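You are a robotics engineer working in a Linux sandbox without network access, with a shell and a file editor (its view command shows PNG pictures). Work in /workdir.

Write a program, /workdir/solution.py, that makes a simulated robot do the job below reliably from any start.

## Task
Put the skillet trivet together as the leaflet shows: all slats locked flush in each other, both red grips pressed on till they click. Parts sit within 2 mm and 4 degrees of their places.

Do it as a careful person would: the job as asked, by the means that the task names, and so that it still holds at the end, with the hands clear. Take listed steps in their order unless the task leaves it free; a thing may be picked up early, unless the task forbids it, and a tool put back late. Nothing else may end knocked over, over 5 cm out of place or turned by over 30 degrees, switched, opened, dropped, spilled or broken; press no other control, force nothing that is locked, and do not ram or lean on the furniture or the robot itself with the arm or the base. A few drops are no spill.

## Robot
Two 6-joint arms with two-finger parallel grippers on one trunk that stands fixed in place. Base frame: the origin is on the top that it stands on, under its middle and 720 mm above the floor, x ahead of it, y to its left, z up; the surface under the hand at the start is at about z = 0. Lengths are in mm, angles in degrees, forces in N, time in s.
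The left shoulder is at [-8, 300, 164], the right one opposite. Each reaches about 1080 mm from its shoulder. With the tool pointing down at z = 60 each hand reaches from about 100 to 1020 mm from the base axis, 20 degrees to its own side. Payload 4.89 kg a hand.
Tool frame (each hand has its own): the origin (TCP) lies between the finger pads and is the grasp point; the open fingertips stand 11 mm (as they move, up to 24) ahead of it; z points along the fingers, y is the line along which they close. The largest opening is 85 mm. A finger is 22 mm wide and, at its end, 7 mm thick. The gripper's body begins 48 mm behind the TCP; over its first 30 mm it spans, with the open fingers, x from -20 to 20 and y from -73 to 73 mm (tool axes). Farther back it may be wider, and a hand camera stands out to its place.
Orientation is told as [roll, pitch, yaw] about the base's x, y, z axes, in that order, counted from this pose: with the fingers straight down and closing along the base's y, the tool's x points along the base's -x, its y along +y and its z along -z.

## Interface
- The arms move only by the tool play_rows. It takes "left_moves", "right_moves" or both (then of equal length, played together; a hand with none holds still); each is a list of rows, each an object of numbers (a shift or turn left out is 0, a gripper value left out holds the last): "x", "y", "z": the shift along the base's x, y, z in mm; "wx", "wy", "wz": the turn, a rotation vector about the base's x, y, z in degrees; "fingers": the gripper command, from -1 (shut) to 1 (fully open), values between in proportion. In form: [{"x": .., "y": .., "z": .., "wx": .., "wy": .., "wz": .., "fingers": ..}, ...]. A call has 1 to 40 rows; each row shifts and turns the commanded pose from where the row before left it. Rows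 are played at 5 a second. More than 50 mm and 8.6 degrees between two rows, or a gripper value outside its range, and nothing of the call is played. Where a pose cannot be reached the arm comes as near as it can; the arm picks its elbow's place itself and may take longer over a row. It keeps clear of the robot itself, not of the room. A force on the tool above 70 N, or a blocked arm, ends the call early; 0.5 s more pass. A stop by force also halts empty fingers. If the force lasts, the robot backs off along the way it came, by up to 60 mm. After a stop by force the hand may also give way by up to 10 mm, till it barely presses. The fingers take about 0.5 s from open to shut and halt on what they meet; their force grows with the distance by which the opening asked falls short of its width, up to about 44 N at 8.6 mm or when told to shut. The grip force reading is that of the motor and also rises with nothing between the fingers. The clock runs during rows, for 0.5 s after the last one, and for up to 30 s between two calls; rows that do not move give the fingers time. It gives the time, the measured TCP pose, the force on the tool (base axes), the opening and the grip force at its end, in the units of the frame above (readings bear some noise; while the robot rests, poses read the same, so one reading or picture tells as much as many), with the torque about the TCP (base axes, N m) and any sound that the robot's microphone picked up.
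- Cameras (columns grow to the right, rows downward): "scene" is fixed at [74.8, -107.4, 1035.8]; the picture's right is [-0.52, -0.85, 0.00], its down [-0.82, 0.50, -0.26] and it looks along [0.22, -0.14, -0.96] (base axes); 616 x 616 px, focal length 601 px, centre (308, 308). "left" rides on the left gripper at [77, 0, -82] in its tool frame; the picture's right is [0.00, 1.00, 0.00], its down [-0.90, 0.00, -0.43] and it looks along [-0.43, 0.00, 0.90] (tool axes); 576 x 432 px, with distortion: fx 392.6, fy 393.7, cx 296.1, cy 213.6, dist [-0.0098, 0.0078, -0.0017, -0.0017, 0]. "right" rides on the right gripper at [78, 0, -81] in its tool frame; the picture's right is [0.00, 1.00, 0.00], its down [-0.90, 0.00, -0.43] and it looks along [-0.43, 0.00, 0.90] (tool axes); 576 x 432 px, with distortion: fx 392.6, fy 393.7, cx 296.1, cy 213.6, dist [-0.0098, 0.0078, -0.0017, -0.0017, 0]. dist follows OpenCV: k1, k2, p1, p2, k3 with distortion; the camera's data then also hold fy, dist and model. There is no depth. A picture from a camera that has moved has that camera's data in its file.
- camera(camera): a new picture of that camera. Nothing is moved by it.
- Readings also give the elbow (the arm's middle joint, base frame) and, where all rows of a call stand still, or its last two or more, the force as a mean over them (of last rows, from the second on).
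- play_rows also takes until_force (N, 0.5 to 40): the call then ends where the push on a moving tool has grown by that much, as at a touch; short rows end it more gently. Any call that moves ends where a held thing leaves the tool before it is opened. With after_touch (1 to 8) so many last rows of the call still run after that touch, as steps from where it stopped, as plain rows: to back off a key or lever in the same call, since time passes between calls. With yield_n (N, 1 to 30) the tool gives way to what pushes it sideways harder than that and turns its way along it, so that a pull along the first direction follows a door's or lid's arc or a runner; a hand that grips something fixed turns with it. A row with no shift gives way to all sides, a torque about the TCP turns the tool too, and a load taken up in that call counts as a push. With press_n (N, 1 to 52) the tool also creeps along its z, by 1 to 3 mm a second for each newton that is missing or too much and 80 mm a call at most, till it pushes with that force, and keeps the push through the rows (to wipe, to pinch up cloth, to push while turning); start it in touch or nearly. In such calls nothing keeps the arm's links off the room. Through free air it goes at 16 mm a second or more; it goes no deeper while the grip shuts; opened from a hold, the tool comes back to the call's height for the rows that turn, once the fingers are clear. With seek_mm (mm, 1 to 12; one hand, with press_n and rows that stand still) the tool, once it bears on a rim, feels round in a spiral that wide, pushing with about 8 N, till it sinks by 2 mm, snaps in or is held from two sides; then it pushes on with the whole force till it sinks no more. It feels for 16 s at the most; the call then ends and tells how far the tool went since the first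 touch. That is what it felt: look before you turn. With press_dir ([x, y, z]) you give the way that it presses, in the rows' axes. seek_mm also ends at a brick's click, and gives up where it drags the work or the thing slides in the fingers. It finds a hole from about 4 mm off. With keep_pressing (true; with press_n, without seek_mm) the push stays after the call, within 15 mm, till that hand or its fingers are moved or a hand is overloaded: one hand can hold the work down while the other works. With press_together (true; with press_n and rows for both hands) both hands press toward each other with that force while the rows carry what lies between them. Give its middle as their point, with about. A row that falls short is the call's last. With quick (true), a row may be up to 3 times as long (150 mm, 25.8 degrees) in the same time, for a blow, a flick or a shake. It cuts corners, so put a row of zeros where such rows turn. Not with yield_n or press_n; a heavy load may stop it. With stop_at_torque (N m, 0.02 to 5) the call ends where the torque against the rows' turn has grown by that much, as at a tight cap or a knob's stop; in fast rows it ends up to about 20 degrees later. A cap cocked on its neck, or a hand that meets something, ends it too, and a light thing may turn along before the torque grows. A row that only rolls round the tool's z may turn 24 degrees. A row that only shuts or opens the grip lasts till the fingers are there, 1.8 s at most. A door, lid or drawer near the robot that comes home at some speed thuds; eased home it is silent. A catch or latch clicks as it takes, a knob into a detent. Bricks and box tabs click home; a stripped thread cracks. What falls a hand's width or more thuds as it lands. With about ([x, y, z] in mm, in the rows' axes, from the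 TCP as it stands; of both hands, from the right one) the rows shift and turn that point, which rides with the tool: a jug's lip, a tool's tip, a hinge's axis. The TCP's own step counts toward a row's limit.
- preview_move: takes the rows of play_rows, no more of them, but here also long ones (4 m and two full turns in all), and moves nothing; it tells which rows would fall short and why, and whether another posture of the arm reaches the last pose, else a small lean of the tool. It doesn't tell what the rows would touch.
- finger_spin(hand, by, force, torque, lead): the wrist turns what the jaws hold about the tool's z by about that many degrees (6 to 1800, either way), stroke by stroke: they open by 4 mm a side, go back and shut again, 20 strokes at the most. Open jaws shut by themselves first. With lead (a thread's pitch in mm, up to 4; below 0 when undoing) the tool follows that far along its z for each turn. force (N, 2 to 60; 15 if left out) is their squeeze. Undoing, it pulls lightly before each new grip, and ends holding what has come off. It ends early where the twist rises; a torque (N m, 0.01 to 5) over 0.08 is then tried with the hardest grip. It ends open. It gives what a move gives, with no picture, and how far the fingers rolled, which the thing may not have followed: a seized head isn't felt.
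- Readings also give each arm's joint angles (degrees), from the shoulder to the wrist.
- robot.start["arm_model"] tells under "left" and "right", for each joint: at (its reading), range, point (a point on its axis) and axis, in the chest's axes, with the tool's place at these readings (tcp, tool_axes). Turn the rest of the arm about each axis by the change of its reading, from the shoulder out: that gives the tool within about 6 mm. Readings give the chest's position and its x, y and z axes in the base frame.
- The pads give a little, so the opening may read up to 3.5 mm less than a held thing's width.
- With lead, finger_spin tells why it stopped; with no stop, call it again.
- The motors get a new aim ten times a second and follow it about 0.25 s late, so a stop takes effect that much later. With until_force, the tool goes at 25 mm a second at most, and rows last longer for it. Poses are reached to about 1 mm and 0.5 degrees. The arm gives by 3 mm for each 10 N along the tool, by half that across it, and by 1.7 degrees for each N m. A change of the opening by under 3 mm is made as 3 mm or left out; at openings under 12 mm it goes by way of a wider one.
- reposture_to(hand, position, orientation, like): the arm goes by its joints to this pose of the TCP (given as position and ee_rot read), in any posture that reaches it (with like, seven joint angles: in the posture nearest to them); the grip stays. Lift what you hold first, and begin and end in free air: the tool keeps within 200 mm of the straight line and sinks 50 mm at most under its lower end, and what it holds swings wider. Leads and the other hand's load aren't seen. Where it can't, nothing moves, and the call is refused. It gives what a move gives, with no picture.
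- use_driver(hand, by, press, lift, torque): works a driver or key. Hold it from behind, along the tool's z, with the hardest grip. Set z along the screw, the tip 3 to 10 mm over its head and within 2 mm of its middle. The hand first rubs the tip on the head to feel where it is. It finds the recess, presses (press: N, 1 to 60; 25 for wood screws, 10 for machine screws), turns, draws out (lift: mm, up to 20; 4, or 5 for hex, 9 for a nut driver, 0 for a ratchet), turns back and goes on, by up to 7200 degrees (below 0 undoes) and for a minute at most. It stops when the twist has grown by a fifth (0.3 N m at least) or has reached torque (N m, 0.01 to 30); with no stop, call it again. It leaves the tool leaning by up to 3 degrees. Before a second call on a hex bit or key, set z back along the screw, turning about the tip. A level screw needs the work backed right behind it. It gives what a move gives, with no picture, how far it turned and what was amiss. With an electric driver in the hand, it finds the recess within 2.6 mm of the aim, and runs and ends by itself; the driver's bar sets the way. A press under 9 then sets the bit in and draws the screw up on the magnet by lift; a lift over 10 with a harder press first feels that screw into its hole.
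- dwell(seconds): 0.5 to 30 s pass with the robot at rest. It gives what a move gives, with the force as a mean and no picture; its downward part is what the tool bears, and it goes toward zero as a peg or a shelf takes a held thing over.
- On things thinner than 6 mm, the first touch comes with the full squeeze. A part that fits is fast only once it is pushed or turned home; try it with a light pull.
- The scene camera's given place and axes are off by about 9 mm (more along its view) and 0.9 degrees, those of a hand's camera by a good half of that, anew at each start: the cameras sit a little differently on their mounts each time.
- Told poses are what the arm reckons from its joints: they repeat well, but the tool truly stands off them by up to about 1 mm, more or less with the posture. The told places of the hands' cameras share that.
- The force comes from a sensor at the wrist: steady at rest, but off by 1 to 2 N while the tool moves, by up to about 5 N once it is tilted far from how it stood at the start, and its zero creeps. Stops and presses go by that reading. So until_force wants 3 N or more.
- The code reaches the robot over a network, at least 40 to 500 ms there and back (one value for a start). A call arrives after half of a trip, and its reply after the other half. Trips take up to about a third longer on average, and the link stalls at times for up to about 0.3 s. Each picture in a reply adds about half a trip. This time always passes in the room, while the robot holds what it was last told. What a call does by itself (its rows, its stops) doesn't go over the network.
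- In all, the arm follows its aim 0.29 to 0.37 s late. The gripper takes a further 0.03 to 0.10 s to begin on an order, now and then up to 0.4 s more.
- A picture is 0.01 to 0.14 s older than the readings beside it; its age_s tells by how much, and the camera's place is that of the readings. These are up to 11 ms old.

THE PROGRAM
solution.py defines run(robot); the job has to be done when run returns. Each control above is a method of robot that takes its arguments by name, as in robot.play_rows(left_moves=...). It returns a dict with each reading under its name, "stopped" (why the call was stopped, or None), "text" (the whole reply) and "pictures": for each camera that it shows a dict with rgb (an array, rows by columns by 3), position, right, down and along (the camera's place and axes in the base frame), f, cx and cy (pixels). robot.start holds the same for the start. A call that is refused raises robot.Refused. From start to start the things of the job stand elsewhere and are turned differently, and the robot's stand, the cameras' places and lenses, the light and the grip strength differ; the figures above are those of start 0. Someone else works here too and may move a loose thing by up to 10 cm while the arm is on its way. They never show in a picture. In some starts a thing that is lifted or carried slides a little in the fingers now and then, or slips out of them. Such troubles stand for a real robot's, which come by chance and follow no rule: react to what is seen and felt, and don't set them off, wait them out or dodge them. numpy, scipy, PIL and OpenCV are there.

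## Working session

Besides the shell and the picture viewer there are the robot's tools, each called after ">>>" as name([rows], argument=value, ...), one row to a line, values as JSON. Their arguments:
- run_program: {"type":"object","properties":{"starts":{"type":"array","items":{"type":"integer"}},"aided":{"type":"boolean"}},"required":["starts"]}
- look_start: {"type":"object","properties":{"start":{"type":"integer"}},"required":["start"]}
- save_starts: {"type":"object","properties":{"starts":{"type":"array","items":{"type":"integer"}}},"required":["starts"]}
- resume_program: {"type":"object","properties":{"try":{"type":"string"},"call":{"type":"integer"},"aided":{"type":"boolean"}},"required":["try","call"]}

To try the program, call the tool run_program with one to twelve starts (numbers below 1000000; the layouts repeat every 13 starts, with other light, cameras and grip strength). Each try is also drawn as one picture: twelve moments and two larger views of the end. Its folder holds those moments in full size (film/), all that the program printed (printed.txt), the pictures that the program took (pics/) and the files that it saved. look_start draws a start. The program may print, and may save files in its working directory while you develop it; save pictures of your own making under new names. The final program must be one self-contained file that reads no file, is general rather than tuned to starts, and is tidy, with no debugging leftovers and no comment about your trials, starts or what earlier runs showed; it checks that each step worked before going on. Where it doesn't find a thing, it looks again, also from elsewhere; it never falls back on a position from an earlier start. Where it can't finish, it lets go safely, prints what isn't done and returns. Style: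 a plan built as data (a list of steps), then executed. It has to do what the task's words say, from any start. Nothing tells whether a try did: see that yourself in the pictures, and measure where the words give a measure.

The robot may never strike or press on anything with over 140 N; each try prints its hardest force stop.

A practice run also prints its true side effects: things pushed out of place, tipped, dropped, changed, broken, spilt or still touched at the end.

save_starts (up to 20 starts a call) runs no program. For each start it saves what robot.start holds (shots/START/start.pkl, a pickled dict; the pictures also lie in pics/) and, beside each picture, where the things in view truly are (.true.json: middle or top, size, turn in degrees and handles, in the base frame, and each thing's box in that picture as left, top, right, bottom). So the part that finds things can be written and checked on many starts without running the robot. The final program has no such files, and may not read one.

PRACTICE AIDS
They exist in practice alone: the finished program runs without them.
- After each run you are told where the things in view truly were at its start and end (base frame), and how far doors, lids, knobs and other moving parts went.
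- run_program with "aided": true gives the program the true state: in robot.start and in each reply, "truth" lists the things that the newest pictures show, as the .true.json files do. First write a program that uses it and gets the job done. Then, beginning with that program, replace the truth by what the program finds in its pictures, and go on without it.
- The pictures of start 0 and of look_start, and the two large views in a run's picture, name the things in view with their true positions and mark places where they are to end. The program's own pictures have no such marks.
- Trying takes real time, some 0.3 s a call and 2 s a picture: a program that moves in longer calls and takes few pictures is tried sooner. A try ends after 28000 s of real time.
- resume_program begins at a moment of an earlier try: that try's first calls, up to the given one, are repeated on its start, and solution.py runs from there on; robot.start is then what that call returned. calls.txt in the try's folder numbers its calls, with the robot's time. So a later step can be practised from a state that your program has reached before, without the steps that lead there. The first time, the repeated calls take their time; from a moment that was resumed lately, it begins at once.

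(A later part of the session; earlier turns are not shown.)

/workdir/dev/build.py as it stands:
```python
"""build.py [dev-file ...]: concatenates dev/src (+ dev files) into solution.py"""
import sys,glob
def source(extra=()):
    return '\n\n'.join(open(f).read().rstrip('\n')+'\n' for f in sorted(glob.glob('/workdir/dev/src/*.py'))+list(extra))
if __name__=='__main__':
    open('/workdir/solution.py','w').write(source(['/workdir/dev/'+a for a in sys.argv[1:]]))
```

```bash
cd /workdir && cat dev/src/85_handling.py
```

```text
# ---------------------------------------------------------------- choosing an arm and a hold

CARRY_HEIGHT = CLUTTER + 16.0       # of a carried part's underside
FITTING_DEPTH = {"pale": 13.0, "dark": 13.0, "red": 12.0}    # how far down a part the fingers may go to seat it
FLIPS = np.array([np.eye(4), turn("z", 180)])
QUARTER = turn("x", 90)             # from a part's frame to its frame once it is rolled back by a quarter turn
PASSING_PLAY = 30                   # by so much the fingers that take a part over are opened wider than it is
PASSING_WAY = 80.0                  # from so far back they come
FARTHEST_DRAWN = 42.0               # the plate may be drawn so far from its place


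def hold_on(part, offset, lean, depth, gap):
    """The tool's pose in the part's frame, with the lowest corner of the fingertips that far under its top."""
    pose, tip = turn("y", lean) @ FINGERS_DOWN, finger_reach(gap)
    lowest = place(pose, np.array([[-11, 0, tip], [11, 0, tip]]))[:, 2].min()
    return shift(offset - place(pose, (tip - 4) * UP)[0], 0, part.half[2] - depth - lowest) @ pose


def touch_on(part, offset, lean):
    """The tool's pose in the part's frame, with the shut fingertips resting on its top at offset."""
    pose = turn("y", lean) @ FINGERS_DOWN
    return shift(*((offset, 0, part.half[2]) - place(pose, np.array([-11 * np.sign(lean), 0, finger_reach(0)])))) @ pose


def lowest_tip(tool, gap):
    return place(tool, finger_boxes(gap)[0])[:, 2].min()


def lifted(tools, part):
    """The tool poses that carry the part, given those that hold it where it is."""
    return shift(z=CARRY_HEIGHT - part.corners()[:, 2].min()) @ tools


def tipped(part, degrees):
    """The pose, in its own frame, of the part tipped over one of its lower edges."""
    angle = np.radians(abs(degrees))
    return shift(z=part.half[2] * (np.cos(angle) - 1) + part.half[1] * np.sin(angle)) @ turn("x", degrees)


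@dataclass
class Handling:
    """One way to take a part and to put it somewhere."""
    cost: float
    arm: Arm
    part: Thing
    grasp: np.ndarray       # the tool's pose in the part's frame
    tip: np.ndarray         # how the shutting fingers tip the part, where they have to come aslant
    opening: int
    target: Thing = None
    put: np.ndarray = None  # the tool's pose with the part at target

    def take(self, pose):
        """The tool pose that takes the part, if that lies at pose."""
        return pose @ self.tip @ self.grasp


class Chooser:
    """Weighs the ways in which the arms could move a part."""

    def __init__(self, arms, planner, scene):
        self.arms, self.planner, self.scene = arms, planner, scene
        self.random = np.random.default_rng(2)
        self.used = []      # tool poses that were tried before; where the job is still to do, another may do better

    @staticmethod
    def holds(arm, part, fitting):
        """Holds, with the angles by which they tip the part, and their costs.

        For fitting, the camera has to show the part's end.
        """
        half = part.half[0]
        if fitting:
            offsets = [x for x in np.arange(-2, 3) * (20 if part.kind == GRIP else PITCH) if abs(x) < half - 5]
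            choices = product(offsets, (0, 10, -10, 20, -20), [0])
        else:
            choices = product(np.linspace(14 - half, half - 14, 7), (0, 15, -15, 30, -30, 42, -42, 52, -52),
                              (0, 12, -12, 22, -22))
        offsets, leans, tips = np.array(list(choices)).T
        depths = np.where(tips, 12, FITTING_DEPTH[part.kind.colour] if fitting else 2 * part.half[2] - 4.5)
        holds = np.array([hold_on(part, *choice, 2 * part.half[1]) for choice in zip(offsets, leans, depths)])
        end = np.array([-half, 0, part.half[2]])
        cameras = holds @ arm.mount
        sight = place_each(inverse(cameras), end[None])[:, 0]
        costs = (0.3 * np.abs(leans) + 0.6 * np.abs(tips) + 0.04 * np.abs(offsets)
                 + 0.08 * np.abs(cameras[:, 0, 3] - end[0]) + 15 * (offsets + half < 45))
        keep = (np.abs(sight[:, 1]) < 0.49 * sight[:, 2]) & (offsets + half > 30) | (not fitting)
        return holds[keep], tips[keep], costs[keep]

    def tightness(self, arm, tools, part, gap):
        """What it costs to be near the limits, or near the other arm's shoulder, at these poses and over them."""
        top = min(part.corners()[:, 2].max(), CLUTTER)
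        margin = np.min([self.planner.clearance(arm, poses, gap, dip_under=top)
                         for poses in (tools, lifted(tools, part))], axis=0)
        body = place_each(tools, hand_spheres(gap)[-4:, :3]) - self.planner.other(arm).shoulder
        crowding = np.maximum(290 - norm(body[..., :2]).min(1), 0)
        return np.where(margin > 0, 0.4 * np.maximum(18 - margin, 0) + 0.1 * crowding, np.inf)

    def staleness(self, tools):
        """What it costs that these poses were tried before."""
        return sum(20 * ((norm((tools - used)[:, :3, 3]) < 12) & (norm((tools - used)[:, :3, 0]) < 0.12))
                   for used in self.used)

    def finger_room(self, tools, part, gap):
        """The gap between the shutting fingers and the things beside the part to be taken."""
        corners = np.concatenate(finger_boxes(gap)[:4] + finger_boxes(2 * part.half[1])[:2])
        points = place_each(tools, np.r_[corners, corners * (0, 1, 1)])
        others = [solid for thing in self.scene.things if thing is not part for solid in thing.solids()]
        return np.min([np.full(len(tools), 10.0)] + [other.distance(points).min(1) for other in others
                                                    if other.distance(part.top()).min() < 70], axis=0)

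    def takes(self, part, fitting, least_room=0.5):
        """All ways to take the part that leave the fingers that much room, the best first."""
        ways = []
        width = round(2 * part.half[1])
        for arm in self.arms:
            holds, tips, costs = self.holds(arm, part, fitting)
            grasps = (FLIPS[:, None] @ holds).reshape(-1, 4, 4)
            tips = np.tile([tipped(part, degrees) for degrees in tips], (2, 1, 1))
            tools = part.pose @ tips @ grasps
            wide, narrow = (self.finger_room(tools, part, width + play) for play in (14, 9))
            tight = (wide < 3) & (tips[:, 2, 2] > 0.99)
            room = np.where(tight, narrow, wide)
            costs = (np.tile(costs, 2) + self.tightness(arm, tools, part, width + 14) + self.staleness(tools)
                     + 0.1 * effort(arm, arm.tool, tools)[0] + 4 * tight + 3 * np.maximum(4 - room, 0)
                     + np.where(room > least_room, 10 * np.maximum(0.5 - room, 0), np.inf))
            ways += [Handling(costs[k], arm, part, grasps[k], tips[k], width + (9 if tight[k] else 14))
                     for k in np.flatnonzero(np.isfinite(costs))]
        return sorted(ways, key=lambda way: way.cost)

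    def onward(self, takes, target):
        """Those of the takes with which the part can be put at target, the best first."""
        ways = []
        for arm in self.arms:
            own = [way for way in takes if way.arm is arm]
            if not own:
                continue
            starts = np.array([way.take(way.part.pose) for way in own])
            puts = target.pose @ FLIPS[:, None] @ np.array([way.grasp for way in own])
            costs = np.array([self.tightness(arm, tools, target, own[0].opening) + self.staleness(tools)
                              + 0.15 * np.diag(effort(arm, starts, tools)) for tools in puts])
            ways += [replace(own[k], cost=own[k].cost + costs[flip, k], target=target, put=puts[flip, k])
                     for k, flip in enumerate(costs.argmin(0)) if np.isfinite(costs[flip, k])]
        return sorted(ways, key=lambda way: way.cost)

    def fittings(self, part, target):
        return self.onward(self.takes(part, fitting=True), target)

    @staticmethod
    def varied(ways, count):
        """The best few ways for each arm and part, each with another hold."""
        groups = {}
        for way in ways:
            group = groups.setdefault((way.arm, way.part), [])
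            if len(group) < count and not any(np.allclose(way.take(np.eye(4)), other.take(np.eye(4))) for other in group):
                group.append(way)
        return sorted(sum(groups.values(), []), key=lambda way: way.cost)

    def puts(self, arm, target):
        """The tool poses that would put the held part at target, the best first."""
        tools = target.pose @ FLIPS @ inverse(arm.load.pose)
        costs = self.tightness(arm, tools, target, arm.gap + 14) + 0.15 * effort(arm, arm.tool, tools)[0]
        return [tools[k] for k in costs.argsort() if np.isfinite(costs[k])]

    def presses(self, part):
        """Arms, each with a tool pose that sets its shut fingertips on the seated part, the best first."""
        offsets, leans = np.array(list(product(np.arange(-2, 3) * (7 if part.kind == GRIP else PITCH),
                                               (0, 12, -12, 24, -24)))).T
        touches = np.array([touch_on(part, *choice) for choice in zip(offsets, leans)])
        tools = (part.pose @ FLIPS[:, None] @ touches).reshape(-1, 4, 4)
        choices = []
        for arm in self.arms:
            costs = (np.tile(0.4 * np.abs(leans) + 30 * np.abs(offsets) / part.half[0], 2)
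                     + self.tightness(arm, tools, part, 0) + effort(arm, arm.tool, tools)[0])
            choices += [(costs[k], arm, tools[k]) for k in costs.argsort()[:4] if np.isfinite(costs[k])]
        return [choice[1:] for choice in sorted(choices, key=lambda choice: choice[0])]

    def access(self, target):
        """With how many holds a part could be fitted at target."""
        body, count = solid_spheres(target), 0
        for arm in self.arms:
            if arm.links(arm.tool).clearance(body[None, :, :3], body[:, 3], ["foot"])[0] < FOOT_MARGIN:
                return 0
            tools = (target.pose @ FLIPS[:, None] @ self.holds(arm, target, fitting=True)[0]).reshape(-1, 4, 4)
            count += np.isfinite(self.tightness(arm, tools, target, 2 * target.half[1] + 14)).sum()
        return count

    def plate_shift(self, drawn):
        """The shift of the plate, which was drawn that far already, that best opens its slots up; it may be none."""
        plate, angles = self.scene.plate, np.radians(np.arange(0, 360, 30))
        offsets = np.concatenate([way * np.c_[np.cos(angles), np.sin(angles), 0 * angles] for way in (20, 30, 40)])
        rim = place(plate.pose, rim_edges().points + 10 * rim_edges().outward)

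        def has_room(offset):
            front = (rim + offset)[plate.distance(rim + offset) > 14]
            return self.scene.room.bare(front).all() and all(
                other.distance(np.r_[front, front - offset / 2]).min() > 3 for other in self.scene.parts)

        def worth(offset):
            targets = [plate.at(shift(*offset) @ plate.pose).seated(slot) for slot in SLOTS if slot not in plate.filled]
            return sum(np.sqrt(min(self.access(target), 10)) for target in targets) - norm(offset) / 100

        return max([np.zeros(3), *filter(has_room, offsets[norm(offsets + drawn) < FARTHEST_DRAWN])], key=worth)

    def tugs(self, offset):
        """Ways to draw the plate along offset by a pair of its pegs or by the grip on them."""
        plate, ways = self.scene.plate, []
        for arm, slot in product(self.arms, [slot for slot in SLOTS if slot.kind == GRIP]):
            handle = plate.seated(slot if slot in plate.filled else replace(slot, kind=PEG_PAIR, yaw=0))
            width, leans = round(2 * handle.half[1]), np.array([0, 15, -15])
            grasps = (FLIPS[:, None] @ [hold_on(handle, 0, lean, 8, width) for lean in leans]).reshape(-1, 4, 4)
            tools = handle.pose @ grasps
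            costs = (np.tile(np.abs(leans), 2) + 0.1 * effort(arm, arm.tool, tools)[0] + self.staleness(tools)
                     + sum(self.tightness(arm, shift(*end) @ tools, handle, width + 14) for end in (0 * offset, offset)))
            ways += [Handling(costs[k], arm, handle, grasps[k], np.eye(4), width + 14)
                     for k in np.flatnonzero(np.isfinite(costs))]
        return ways

    @staticmethod
    def patch(spot):
        """Points on the table that have to be free for a part to be set down there and taken again."""
        along = np.linspace(-12 - spot.half[0], spot.half[0] + 12, 25)
        return place(spot.pose, np.array(list(product(along, np.linspace(-30, 30, 7), [-spot.half[2]]))))

    def is_free(self, spot, part=None):
        """Whether nothing but that part is known to lie near the spot."""
        points = self.patch(spot)
        return (self.scene.room.bare(points).all()
                and self.scene.plate.distance(points).min() > (6 if self.scene.plate_known else 90)
                and all(other.distance(points).min() > 6 for other in self.scene.parts if other is not part))

    def free_spots(self, part, near):
        """The part at places on the bare table that leave room for the fingers, the nearest first."""
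        middles = self.scene.plate.middle[:2] + self.random.uniform(-WORK_RADIUS, WORK_RADIUS, (4000, 2))
        roomy = (middles[:, 0] > 130) & (cdist(middles, [arm.shoulder[:2] for arm in self.arms]).min(1) > 200)
        middles = middles[roomy]
        crowding = np.maximum(140 - self.scene.room.headroom(np.insert(middles, 2, 130, axis=1)[:, None], 0), 0)
        spots = (part.at(level_pose(x, y, part.half[2], self.random.uniform(-180, 180)))
                 for x, y in middles[(norm(middles - near[:2]) + 2 * crowding).argsort()])
        return (spot for spot in spots if self.is_free(spot, part))

    def staging(self, part, target):
        """Ways to move the part to a spot from which it can be fitted at target, the best first."""
        takes = self.takes(part, fitting=False)
        takes = [way for arm in self.arms for way in [way for way in takes if way.arm is arm][:12]]
        ways, spots = [], 0
        for spot in islice(self.free_spots(part, (part.middle + 2 * target.middle) / 3), 150 * bool(takes)):
            there = self.onward(takes, spot)
            then = there and self.fittings(spot, target)
            if then:
                ways += [replace(way, cost=way.cost + 2 * then[0].cost - 0.5 * min(len(then), 10)) for way in there]
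                spots += 1
            if spots == 10:
                break
        return sorted(ways, key=lambda way: way.cost)

    @staticmethod
    def counter_holds(part, grasp):
        """Holds on the part turned by a quarter that keep clear of a hand at grasp, and their costs, the best first."""
        turned = Thing(part.kind, np.eye(4), part.roll - 90)
        offsets, leans = np.array(list(product(np.linspace(12 - part.half[0], part.half[0] - 12, 9), (0, 25, -25)))).T
        holds = np.array([hold_on(turned, *choice, min(2 * turned.half[2] - 3, 16), 2 * turned.half[1])
                          for choice in zip(offsets, leans)])
        holds = (FLIPS[:, None] @ holds).reshape(-1, 4, 4)
        giving, taking = hand_spheres(2 * part.half[1] + 14), hand_spheres(2 * turned.half[1] + PASSING_PLAY)
        between = place_each(QUARTER @ holds, taking[:, :3])[:, :, None] - place(grasp, giving[:, :3])
        gaps = (norm(between) - taking[:, 3:] - giving[:, 3]).min((1, 2))
        costs = np.tile(0.3 * np.abs(leans) + 0.05 * np.abs(offsets - grasp[0, 3]), 2) + 0.6 * np.maximum(35 - gaps, 0)
        order = [k for k in costs.argsort() if gaps[k] > 4]
        return holds[order], costs[order]

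    def passes(self, part):
        """Ways to take the part so that the other hand can take it over, the best first."""
        ways = [(way, self.counter_holds(part, way.grasp)[1]) for way in self.takes(part, fitting=False)[:400]]
        return sorted((replace(way, cost=way.cost + costs[0]) for way, costs in ways if len(costs)),
                      key=lambda way: way.cost)

    def meetings(self, giver, taker):
        """Tool poses of the giver and the taker at which the held part can pass aslant between them, the best first."""
        grasp = inverse(giver.load.pose)
        holds, hold_costs = self.counter_holds(giver.load, grasp)
        places = np.array([level_pose(x, y, 80, yaw)
                           for x, y, yaw in product(range(200, 651, 75), range(-375, 376, 75), range(0, 360, 20))])
        givings = places @ turn("x", -45) @ grasp
        margins = self.planner.clearance(giver, givings, giver.gap, giver.load, berth=3 * BERTH)
        costs = 0.2 * effort(giver, giver.tool, givings)[0] + 15 * (self.scene.plate.distance(places[:, :3, 3]) < 110)
        towards_giver = (places @ turn("x", -45))[:, :3, 2] @ unit(giver.shoulder - taker.shoulder)
        costs += 30 * np.maximum(0.3 - towards_giver, 0)
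        choices = []
        for hold, hold_cost in zip(holds[:4], hold_costs):
            takings = places @ turn("x", 45) @ hold
            margin = np.min([margins] + [self.planner.clearance(taker, tools, taker.gap, berth=3 * BERTH)
                                         for tools in (takings, takings @ shift(z=-PASSING_WAY))], axis=0)
            choices += [(hold_cost + costs[k] + max(12 - margin[k], 0), givings[k], takings[k])
                        for k in np.flatnonzero(margin > 0)]
        for _, giving, taking in sorted(choices, key=lambda choice: choice[0]):
            rival = giver.spheres(giving[None], MOVING_LINKS)
            drawn_back = giver.links(giving @ shift(z=-PASSING_WAY))
            if (self.planner.apart(taker, (taking @ shift(z=-PASSING_WAY))[None], *rival)[0] > -6
                    and taker.links(taking).clearance(rival[0][None], rival[1])[0] > ARM_MARGIN
                    and taker.links(taking).clearance(*drawn_back.spheres(MOVING_LINKS))[0] > 2 * ARM_MARGIN):
                yield giving, taking
```

```bash
cd /workdir && cat dev/src/88_handler.py dev/src/90_job.py dev/src/99_run.py
```

```text
# ---------------------------------------------------------------- moving loose parts

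TUG_GIVE = 13.0         # by so much the arm and the fingers give before the plate slides


class Handler:
    """Takes parts up, carries them and sets them down."""

    def __init__(self, arms, planner, scene, survey):
        self.arms, self.planner, self.scene, self.survey = arms, planner, scene, survey
        self.chooser = Chooser(arms, planner, scene)
        self.drawn = np.zeros(3)        # how far the plate was drawn from its place

    def look(self, arm):
        view = self.scene.develop(self.scene.shoot(arm))
        return view, self.scene.watch(view, arm.held(view.tool))

    def approach(self, ways, higher=0.0):
        """Brings an open hand over a part in the first of these ways that has a free route; returns that or None."""
        ways = self.chooser.varied(ways, 4)
        for way, later in [(way, [way.put]) for way in ways if way.target] + [(way, []) for way in ways]:
            way.arm.grip(way.opening)
            take = way.take(way.part.pose)
            if self.planner.travel(way.arm, shift(z=higher) @ lifted(take, way.part), then=[take, *later]):
                self.chooser.used.append(take)
                if way.arm.reaches(take):
                    return way
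        return None

    def grasp(self, way, part, deeper=0.0):
        """Takes the part from under the hand, and feels from its width whether it lay on its side."""
        arm, take = way.arm, way.take(part.pose)
        if arm.lower(take[2, 3] - deeper, force=8, step=5) > 3 + 2 * deeper:
            raise Trouble(f"the fingers met something beside the {part.kind.name}")
        arm.grip(0)
        as_upright, on_side = np.abs(arm.gap - np.array(part.kind.size[1:]))
        if min(as_upright, on_side) > 2.5:
            raise Trouble(f"the fingers didn't get hold of the {part.kind.name}")
        roll = ON_SIDE if on_side < as_upright else UPRIGHT if part.roll == ON_SIDE else part.roll
        off = (inverse(take) @ arm.tool)[:3, 3] * (1, 0, 1)
        arm.load = Thing(part.kind, shift(*-off) @ inverse(way.grasp), roll)
        self.scene.regain(part)
        arm.rise(lifted(take, part)[2, 3])

    def pick(self, ways):
        """Takes a part up by sight in the first of these ways that has a free route; returns that or None."""
        way = self.approach(ways)
        if way is None:
            return None
        arm = way.arm
        view, fits = self.look(arm)
        if way.part not in fits:
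            self.scene.lose(way.part)
            raise Trouble(f"the {way.part.kind.name} isn't where it lay")
        part = way.part.at(levelled(way.part.at(self.scene.seen(view, way.part))))
        if part.kind == GRIP and shows_holes(view, fits[way.part].thing):
            part.roll = UPSIDE_DOWN
        arm.settle(lifted(way.take(part.pose), part))
        self.scene.lose(way.part)
        self.grasp(way, part)
        return way

    def carry(self, arm, target):
        """Brings the held part over target, and tells whether that could be done."""
        for put in self.chooser.puts(arm, target):
            if self.planner.travel(arm, lifted(put, target), then=[put]) and arm.reaches(put):
                return True
            self.chooser.used.append(put)
        return False

    @staticmethod
    def put_at(arm, pose):
        """The tool pose, near the present one, that would put the held part at pose."""
        tools = pose @ FLIPS @ inverse(arm.load.pose)
        return max(tools, key=lambda tool: tool[:3, 1] @ arm.tool[:3, 1])

    def let_go(self, arm):
        part, = arm.held(arm.tool)
        arm.load = None
        self.scene.miss(part)
        return part

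    def release(self, arm, play):
        part = self.let_go(arm)
        arm.grip(2 * part.half[1] + play)
        arm.rise(arm.tool[2, 3] + CARRY_HEIGHT + 2 - lowest_tip(arm.tool, arm.gap))
        return part

    def looks_free(self, arm, spot):
        """Whether a picture from over the spot shows nothing in the way there."""
        view, _ = self.look(arm)
        view.paint(view.clear, arm.held(view.tool)[0].corners(9), 0)
        points = self.chooser.patch(spot)
        warm = view.shows(points) & (sample(view.warmth, view.project(points)) > 0.33)
        return self.chooser.is_free(spot) and warm.sum() < 3

    def set_down(self, arm, spots=(), known=True):
        """Puts the held part on the first of these spots, or else on the nearest, that is free and in reach.

        Unless it is known how the part will lie, it is left to be looked for.
        """
        part, = arm.held(arm.tool)
        tried, spot = [], part.at(levelled(part))
        for other in chain(spots, islice(self.chooser.free_spots(part, part.middle), 150)):
            if len(tried) < 5 and all(norm(other.middle - earlier.middle) > 70 for earlier in tried) and self.carry(arm, other):
                tried.append(spot := other)
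                if self.looks_free(arm, spot):
                    break
        short = arm.lower(self.put_at(arm, spot.pose)[2, 3] - (1.5 if known else 7), force=12)
        part = self.release(arm, 14)
        if known and short < 6:
            self.scene.add(part.at(levelled(part)), (3, 3, 2))

    def stage(self, part, target):
        """Moves the part to a spot from which it can be fitted at target, and tells whether there was a way."""
        ways = self.chooser.staging(part, target)
        way = self.pick(ways)
        if way is not None:
            spots = dict.fromkeys(other.target for other in [way] + ways)
            self.set_down(way.arm, spots if way.arm.load.roll == part.roll else ())
        return way is not None

    def clear_away(self, part):
        """Moves the part to a free spot, and tells whether there was a way."""
        way = self.pick(self.chooser.takes(part, fitting=False))
        if way is not None:
            self.set_down(way.arm, (spot for spot in islice(self.chooser.free_spots(way.arm.load, part.middle), 150)
                                    if norm(spot.middle - part.middle) > 60))
        return way is not None

    def tug(self, offset):
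        """Draws the plate along by about offset, and tells whether there was a way."""
        plate, pull = self.scene.plate, offset + TUG_GIVE * unit(offset)
        way = self.approach(self.chooser.tugs(pull))
        if way is None:
            return False
        arm, before = way.arm, plate.pose
        view, fits = self.look(arm)
        if plate not in fits or norm((plate.pose - before)[:3, 3]) > 10:
            self.scene.lose(plate)
            raise Trouble("the plate isn't where it lay")
        take = self.scene.seen(view, plate) @ inverse(before) @ way.take(way.part.pose)
        arm.settle(lifted(take, way.part))
        if arm.lower(take[2, 3], force=8, step=5) > 3:
            raise Trouble(f"the fingers met something beside the {way.part.kind.name}")
        arm.grip(0)
        if abs(arm.gap - 2 * way.part.half[1]) > 3.5:
            raise Trouble(f"the fingers didn't get hold of the {way.part.kind.name}")
        arm.feel(pull, force=35)
        arm.play([as_row(-TUG_GIVE / 3 * unit(offset))] * 2 + [STILL])
        arm.grip(way.opening)
        arm.rise(lifted(take, way.part)[2, 3])
        plate.pose = shift(*offset) @ plate.pose
        self.scene.tracker.put(plate, (6, 6, 3))
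        self.scene.watch(self.survey.inspect([arm], plate.rim(), (180, 230)))
        self.drawn += (plate.pose - before)[:3, 3]
        return self.scene.plate_known

    def open_up(self, slot):
        """Draws the plate a little way off, if the slot lies too near to an arm's base."""
        for _ in range(2):
            if self.chooser.access(self.scene.plate.seated(slot)) < 4:
                offset = self.chooser.plate_shift(self.drawn)
                if not (offset.any() and self.tug(offset)):
                    break

    def hand_over(self, giver):
        """Passes the held part aslant to the other hand, which turns it by a quarter; returns that arm."""
        taker, turned = self.planner.other(giver), Thing(giver.load.kind, np.eye(4), (giver.load.roll - 90) % 360)
        opening = 2 * turned.half[1] + PASSING_PLAY
        taker.grip(opening)
        for giving, taking in islice(self.chooser.meetings(giver, taker), 0, 30, 6):
            ready = taking @ shift(z=-PASSING_WAY)
            if self.planner.travel(giver, giving) and self.planner.thread(taker, ready) and taker.reaches(taking):
                break
        else:
            raise Trouble("the hands can't meet")
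        try:
            taker.settle(ready)
            taker.feel((taking - taker.tool)[:3, 3], force=8, step=4)
            taker.grip(0)
            if abs(taker.gap - 2 * turned.half[1]) > 2.5:
                raise Trouble(f"the {taker.hand} hand didn't get hold of the {turned.kind.name}")
        except Trouble:
            taker.grip(opening)
            taker.move(ready, CARRYING)
            raise
        pose = inverse(taker.tool) @ giver.tool @ giver.load.pose @ QUARTER
        pose[1, 3] = 0
        giver.load, taker.load = None, turned.at(pose)
        giver.grip(giver.gap + 14)
        giver.move(giver.tool @ shift(z=-PASSING_WAY), 15)
        if not self.planner.park(giver, taker.tool[None]):
            self.planner.part_arms()
        return taker

    def turn_over(self, part):
        """Rolls a part that has toppled back by a quarter turn, and tells whether there was a way."""
        way = self.pick(self.chooser.passes(part))
        if way is not None:
            arm = self.hand_over(way.arm) if way.arm.load.roll != UPRIGHT else way.arm
            self.set_down(arm, known=part.kind == GRIP)
        return way is not None

    def rescue(self, stray):
        """Moves a part that lies aslant, on the plate or hard by another one to a free spot."""
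        way = self.approach(self.chooser.takes(stray, fitting=False, least_room=-2.5), higher=45)
        if way is not None:
            way.arm.settle(shift(z=45) @ lifted(way.take(stray.pose), stray))
            self.grasp(way, stray, deeper=3)
            self.set_down(way.arm, known=False)
        elif not any(self.clear_away(part) for part in list(self.scene.parts) if part.distance(stray.top()).min() < 25):
            raise Trouble(f"the fingers can't get at the fallen {stray.kind.name}")

    def gather(self):
        """Finds each part that has gone astray, and sees that it lies flat and free on the table."""
        for _ in range(8):
            if not self.scene.lost:
                return
            lost = self.scene.lost[0]

            def found():
                return lost not in self.scene.lost

            if self.survey.search_near(lost.middle, found):
                continue
            stray = find_stray(self.survey, lost, lost.middle, 280)
            if stray is None and not self.survey.search_all(found):
                stray = find_stray(self.survey, lost, self.scene.plate.middle, WORK_RADIUS + 60)
                if stray is None:
                    self.scene.lost.remove(lost)
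            if stray is not None:
                self.rescue(stray)

    def recover(self):
        """Gets both hands empty, out of any contact and clear of each other."""
        for arm in self.arms:
            if arm.dropped:
                self.let_go(arm)
            if arm.load is None and arm.gap > 3 and lowest_tip(arm.tool, arm.gap) < CARRY_HEIGHT:
                arm.grip(arm.gap + 6)
            lowest = min([lowest_tip(arm.tool, arm.gap)] + [part.corners()[:, 2].min() for part in arm.held(arm.tool)])
            arm.rise(arm.tool[2, 3] - lowest + CARRY_HEIGHT + (40 if arm.load is None else 15))
        for arm in self.arms:
            if arm.load is not None:
                self.set_down(arm, known=arm.load.kind == GRIP)
        self.planner.part_arms()
# ---------------------------------------------------------------- putting the trivet together

NUDGE = (1.5, 1.5, 0.7)     # by how much fitting a part may shift the plate
FLUSH = 2.0                 # a seated part's top is felt within this of its height
SET_BACK = 6.0              # a dark slat is first stood in the notches this far along from its place


class Job:
    """The robot's skills for this job. Each raises Trouble where it didn't work, and can then be begun again."""

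    def __init__(self, robot):
        self.readings = dict(robot.start, snapped=False)
        self.arms = [Arm(robot, hand, self.readings) for hand in HANDS]
        room = Room(self.arms)
        self.planner, self.scene = Planner(self.arms, room), Scene(self.arms, room)
        self.survey = Survey(self.arms, self.planner, self.scene)
        self.handler = Handler(self.arms, self.planner, self.scene, self.survey)
        self.chooser, self.plate = self.handler.chooser, self.scene.plate

    def need_plate(self):
        if not self.survey.seek(self.plate.middle, lambda: self.scene.plate_known):
            raise Trouble("the plate is nowhere to be seen")

    def fetch(self, slot):
        """Gets a part for the slot into a hand that can fit it, by way of a free spot if need be."""
        for tried in range(6):
            self.handler.gather()
            self.need_plate()
            if not self.survey.seek(self.plate.middle, lambda: self.scene.loose(slot.kind)):
                self.scene.miss(self.plate.seated(slot))
                raise Trouble(f"no {slot.kind.name} is to be seen")
            self.handler.open_up(slot)
            target, parts = self.plate.seated(slot), self.scene.loose(slot.kind)
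            upright = [part for part in parts if part.roll == UPRIGHT]
            way = self.handler.pick(sorted((way for part in upright for way in self.chooser.fittings(part, target)),
                                           key=lambda way: way.cost))
            if way is not None and way.arm.load.roll == UPRIGHT:
                return way.arm
            if way is not None:
                self.handler.set_down(way.arm, known=slot.kind == GRIP)
            elif not (any(self.handler.stage(part, target) for part in upright)
                      or any(self.handler.turn_over(part) for part in parts if part not in upright)
                      or tried % 2 and any(self.handler.clear_away(part) for part in parts)):
                self.survey.look_round(parts[0].middle)
        raise Trouble(f"no arm can bring a {slot.kind.name} to its place")

    def aim(self, arm, slot):
        """Lines the held part up over its slot by sight, and returns the tool pose that seats it."""
        seen_from_afar = False
        for _ in range(5):
            if not self.handler.carry(arm, self.plate.seated(slot)):
                raise Trouble("the slot is out of this arm's reach")
            view = self.scene.develop(self.scene.shoot(arm))
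            if self.scene.watch_plate(view, arm.held(view.tool)) or seen_from_afar and self.scene.plate_known:
                target = Thing(slot.kind, self.scene.seen(view, self.plate) @ slot_pose(slot))
                put = self.handler.put_at(arm, target.pose)
                error = step_between(arm.tool, lifted(put, target))
                if norm(error[:3]) < 5 and norm(error[3:]) < 3:
                    arm.settle(lifted(put, target))
                    return put
            else:
                view = self.survey.inspect([arm], self.plate.rim(), (150, 200))
                seen_from_afar = self.scene.watch_plate(view, arm.held(view.tool)) is not None
                if not seen_from_afar:
                    self.scene.lose(self.plate)
                    raise Trouble("the plate isn't where it lay")
        raise Trouble(f"the {slot.kind.name} doesn't line up with its slot")

    def insert(self, arm, slot):
        """Lowers a pale slat or a grip into its slot, and lets go."""
        put = self.aim(arm, slot)
        self.readings["snapped"] = False
        went_in = arm.find_way_down(put[2, 3] - 1.5, force=12, allowed=6.5 if slot.kind == GRIP else 5.0)
        self.scene.tracker.put(self.plate, NUDGE)
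        if not went_in:
            raise Trouble(f"the {slot.kind.name} didn't go into its slot")
        self.handler.release(arm, 10)

    def cross(self, arm, slot):
        """Fits a dark slat, which the fingers can't follow between the pale ones, and lets go.

        It is stood on its teeth in their notches, taken anew by its very top, and slid along till it drops in.
        """
        target = self.plate.seated(slot)
        base = min((other.shoulder for other in self.arms), key=lambda shoulder: norm(shoulder - target.middle))
        way = np.copysign(1, (target.middle - base) @ target.pose[:3, 0])
        put = self.aim(arm, replace(slot, y=way * SET_BACK))
        on_top = put[2, 3] + CLUTTER - lowest_tip(put, arm.gap)     # the fingertips are level with the pale slats
        self.scene.tracker.put(self.plate, NUDGE)
        if not arm.find_way_down(on_top + 1, force=14, allowed=5.0):
            raise Trouble(f"the {slot.kind.name} didn't go into the notches")
        arm.grip(arm.gap + 7)
        arm.rise(on_top + 5)
        arm.grip(0)
        standing = shift(z=target.half[2]) @ self.plate.seated(replace(slot, y=way * SET_BACK)).pose
        arm.load = arm.load.at(inverse(arm.tool) @ standing)
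        arm.play([as_row(-way * SET_BACK / 4 * target.pose[:3, 0])] * 4 + [STILL] * 3, press_n=6, press_dir=DOWNWARD)
        if arm.tool[2, 3] > on_top + 1 and not arm.find_way_down(on_top - 1, force=12, allowed=3.0):
            raise Trouble(f"the {slot.kind.name} didn't drop into its slot")
        self.handler.release(arm, 10)

    def press(self, slot):
        """Presses the part home with shut fingers; returns the arm that did if it is felt to be flush, else None."""
        part = self.plate.seated(slot)
        for arm, touch in self.chooser.presses(part):
            arm.grip(0)
            if self.planner.travel(arm, shift(z=19) @ touch, then=[touch]):
                break
        else:
            raise Trouble(f"no hand can get to the {slot.kind.name}")
        for force in (20, 40) if slot.kind == GRIP else (15,):
            arm.lower(touch[2, 3] - 20, force, step=2)
            if self.readings["snapped"]:
                break
        if slot.kind == GRIP and not self.readings["snapped"]:
            arm.play([STILL] * 15, press_n=52, press_dir=DOWNWARD)
        proud = arm.tool[2, 3] - touch[2, 3]
        arm.rise(touch[2, 3] + max(proud, 0) + 30)
        self.scene.tracker.put(self.plate, NUDGE)
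        return arm if -2 * FLUSH < proud < FLUSH else None

    def doubtful(self, slots, arms):
        """Those of the slots that no picture shows with the part in its place."""
        for _ in range(3):
            if slots:
                parts = [self.plate.seated(slot) for slot in slots]
                points = np.concatenate([self.plate.rim()] + [part.top() for part in parts])
                view = self.survey.inspect(arms, points, (180, 230))
                if self.plate in self.scene.watch(view, [part for part, slot in zip(parts, slots)
                                                         if slot not in self.plate.filled]):
                    slots = [slot for slot in slots if not self.scene.shows_seated(view, slot)]
        return slots

    def seat(self, slot):
        """Gets a part into the slot, unless an earlier go has left one there, and makes sure that it is home."""
        self.need_plate()
        astray = self.scene.lost or self.scene.missing(slot.kind) > 0
        seen = astray and not self.doubtful([slot], self.arms)
        if not seen:
            (self.cross if slot.kind.colour == "dark" else self.insert)(self.fetch(slot), slot)
        arm = self.press(slot)
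        heard, self.readings["snapped"] = self.readings["snapped"] and slot.kind == GRIP, False
        if arm is None or not (seen or heard) and self.doubtful([slot], [arm]):
            if seen:
                self.scene.miss(self.plate.seated(slot))
                self.handler.gather()
            raise Trouble(f"the {slot.kind.name} isn't flush in its slot")
        self.scene.fill(slot)

    def look_over(self):
        """Makes sure that the upper parts are all in their places, and takes the hands away."""
        self.need_plate()
        slots = self.doubtful([slot for slot in SLOTS if slot.kind.colour != "pale"], self.arms)
        self.planner.part_arms()
        if slots:
            raise Trouble("not seen in place: " + ", ".join(slot.kind.name for slot in slots))
# ---------------------------------------------------------------- the plan

@dataclass
class Step:
    name: str
    action: object
    arguments: tuple = ()
    tries: int = 3


def make_plan(job):
    return [Step("find the plate", job.survey.find_plate),
            *(Step(f"look at the room on the {arm.hand}", job.survey.look_aside, (arm,)) for arm in job.arms),
            *(Step(f"calibrate the {arm.hand} camera", job.survey.calibrate, (arm,)) for arm in job.arms),
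            Step("look behind the plate", job.survey.look_past_plate),
            Step("find the parts", job.survey.find_parts),
            *(Step(f"seat part {number}, a {slot.kind.name}", job.seat, (slot,), 9)
              for number, slot in enumerate(SLOTS, 1)),
            Step("look the trivet over", job.look_over)]


def attempt(job, step, refused):
    """Does the step, beginning again after any trouble, and tells whether it worked."""
    for tried in range(step.tries):
        try:
            if tried:
                job.handler.recover()
            step.action(*step.arguments)
            return True
        except (Trouble, refused) as trouble:
            print(f"{step.name}: {trouble}")
    return False


def run(robot):
    job = Job(robot)
    plan = make_plan(job)
    for done, step in enumerate(plan):
        if not attempt(job, step, robot.Refused):
            attempt(job, Step("let go and take the hands away", job.handler.recover), robot.Refused)
            print("Not done:", "; ".join(left.name for left in plan[done:]))
            return
    print("The trivet is put together.")
```

```bash
cd /workdir && python3 dev/build.py log.py && cat dev/mocks.sh && cat dev/inject.py && (time T=8 dev/mocks.sh "8 0" slip=0.02 move=0.02) 2>&1 | tail -40
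```

```text
#!/bin/bash
# mocks.sh "layouts" opts...
L="$1"; shift
echo $L | tr ' ' '\n' | xargs -P2 -I{} sh -c "timeout 280 python3 /workdir/dev/mock.py {} $* > /tmp/mock{}.out 2>&1"
for i in $L; do tail -n 40 /tmp/mock$i.out | cut -c1-130 | uniq -c | sed 's/^ *//' | grep -v "put together" | tail -${T:-6}; done
# ---- dev only: drops a carried part on purpose, to try the recovery
def _hook(r,name,kw):
    h='left' if 'left_moves' in kw else 'right'; rows=kw.get(h+'_moves',[]); j=_S['job']; arm=j.arms[HANDS.index(h)]
    mode=_S.get('armed')
    if name!='play_rows' or not mode or arm.load is None or len(rows)<6 or len(kw)>1: return getattr(r,name)(**kw)
    path=arm.held(arm.tool)[0].middle+np.cumsum([[q.get(a,0) for a in 'xyz'] for q in rows],0); d=norm((path-j.plate.middle)[:,:2])
    k=np.flatnonzero(d<mode)
    if not len(k): return r.play_rows(**kw)
    k=max(min(k[0]-1,len(rows)-4),1); rows=[dict(q) for q in rows[:k+3]]; rows[k]['fingers']=0.2; rows+=[{'x':0.},{'x':0.},{'z':40.},{'x':0.},{'fingers':-1.},{'x':0.},{'x':0.}]
    _S['armed']=None; L('INJECTED DROP',nm(arm.held(arm.tool)[0])); rep=r.play_rows(**{h+'_moves':rows[:40]}); rep['stopped']='stopped: the held thing left the tool'; return rep
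_S['hook']=_hook
_aim=Job.aim
def aim(s,arm,slot):
    _S['armed']=INJECT.pop(sidx(slot),None)
    try: return _aim(s,arm,slot)
    finally: _S['armed']=None
Job.aim=aim
INJECT={1:90,3:600,5:90,7:110,9:600,11:90,12:600}
1 RESULT 8 seated 14 clock 1052 moved 1
1 RESULT 0 seated 14 clock 1539 moved 3

real	3m27.780s
user	5m42.543s
sys	0m6.342s
```

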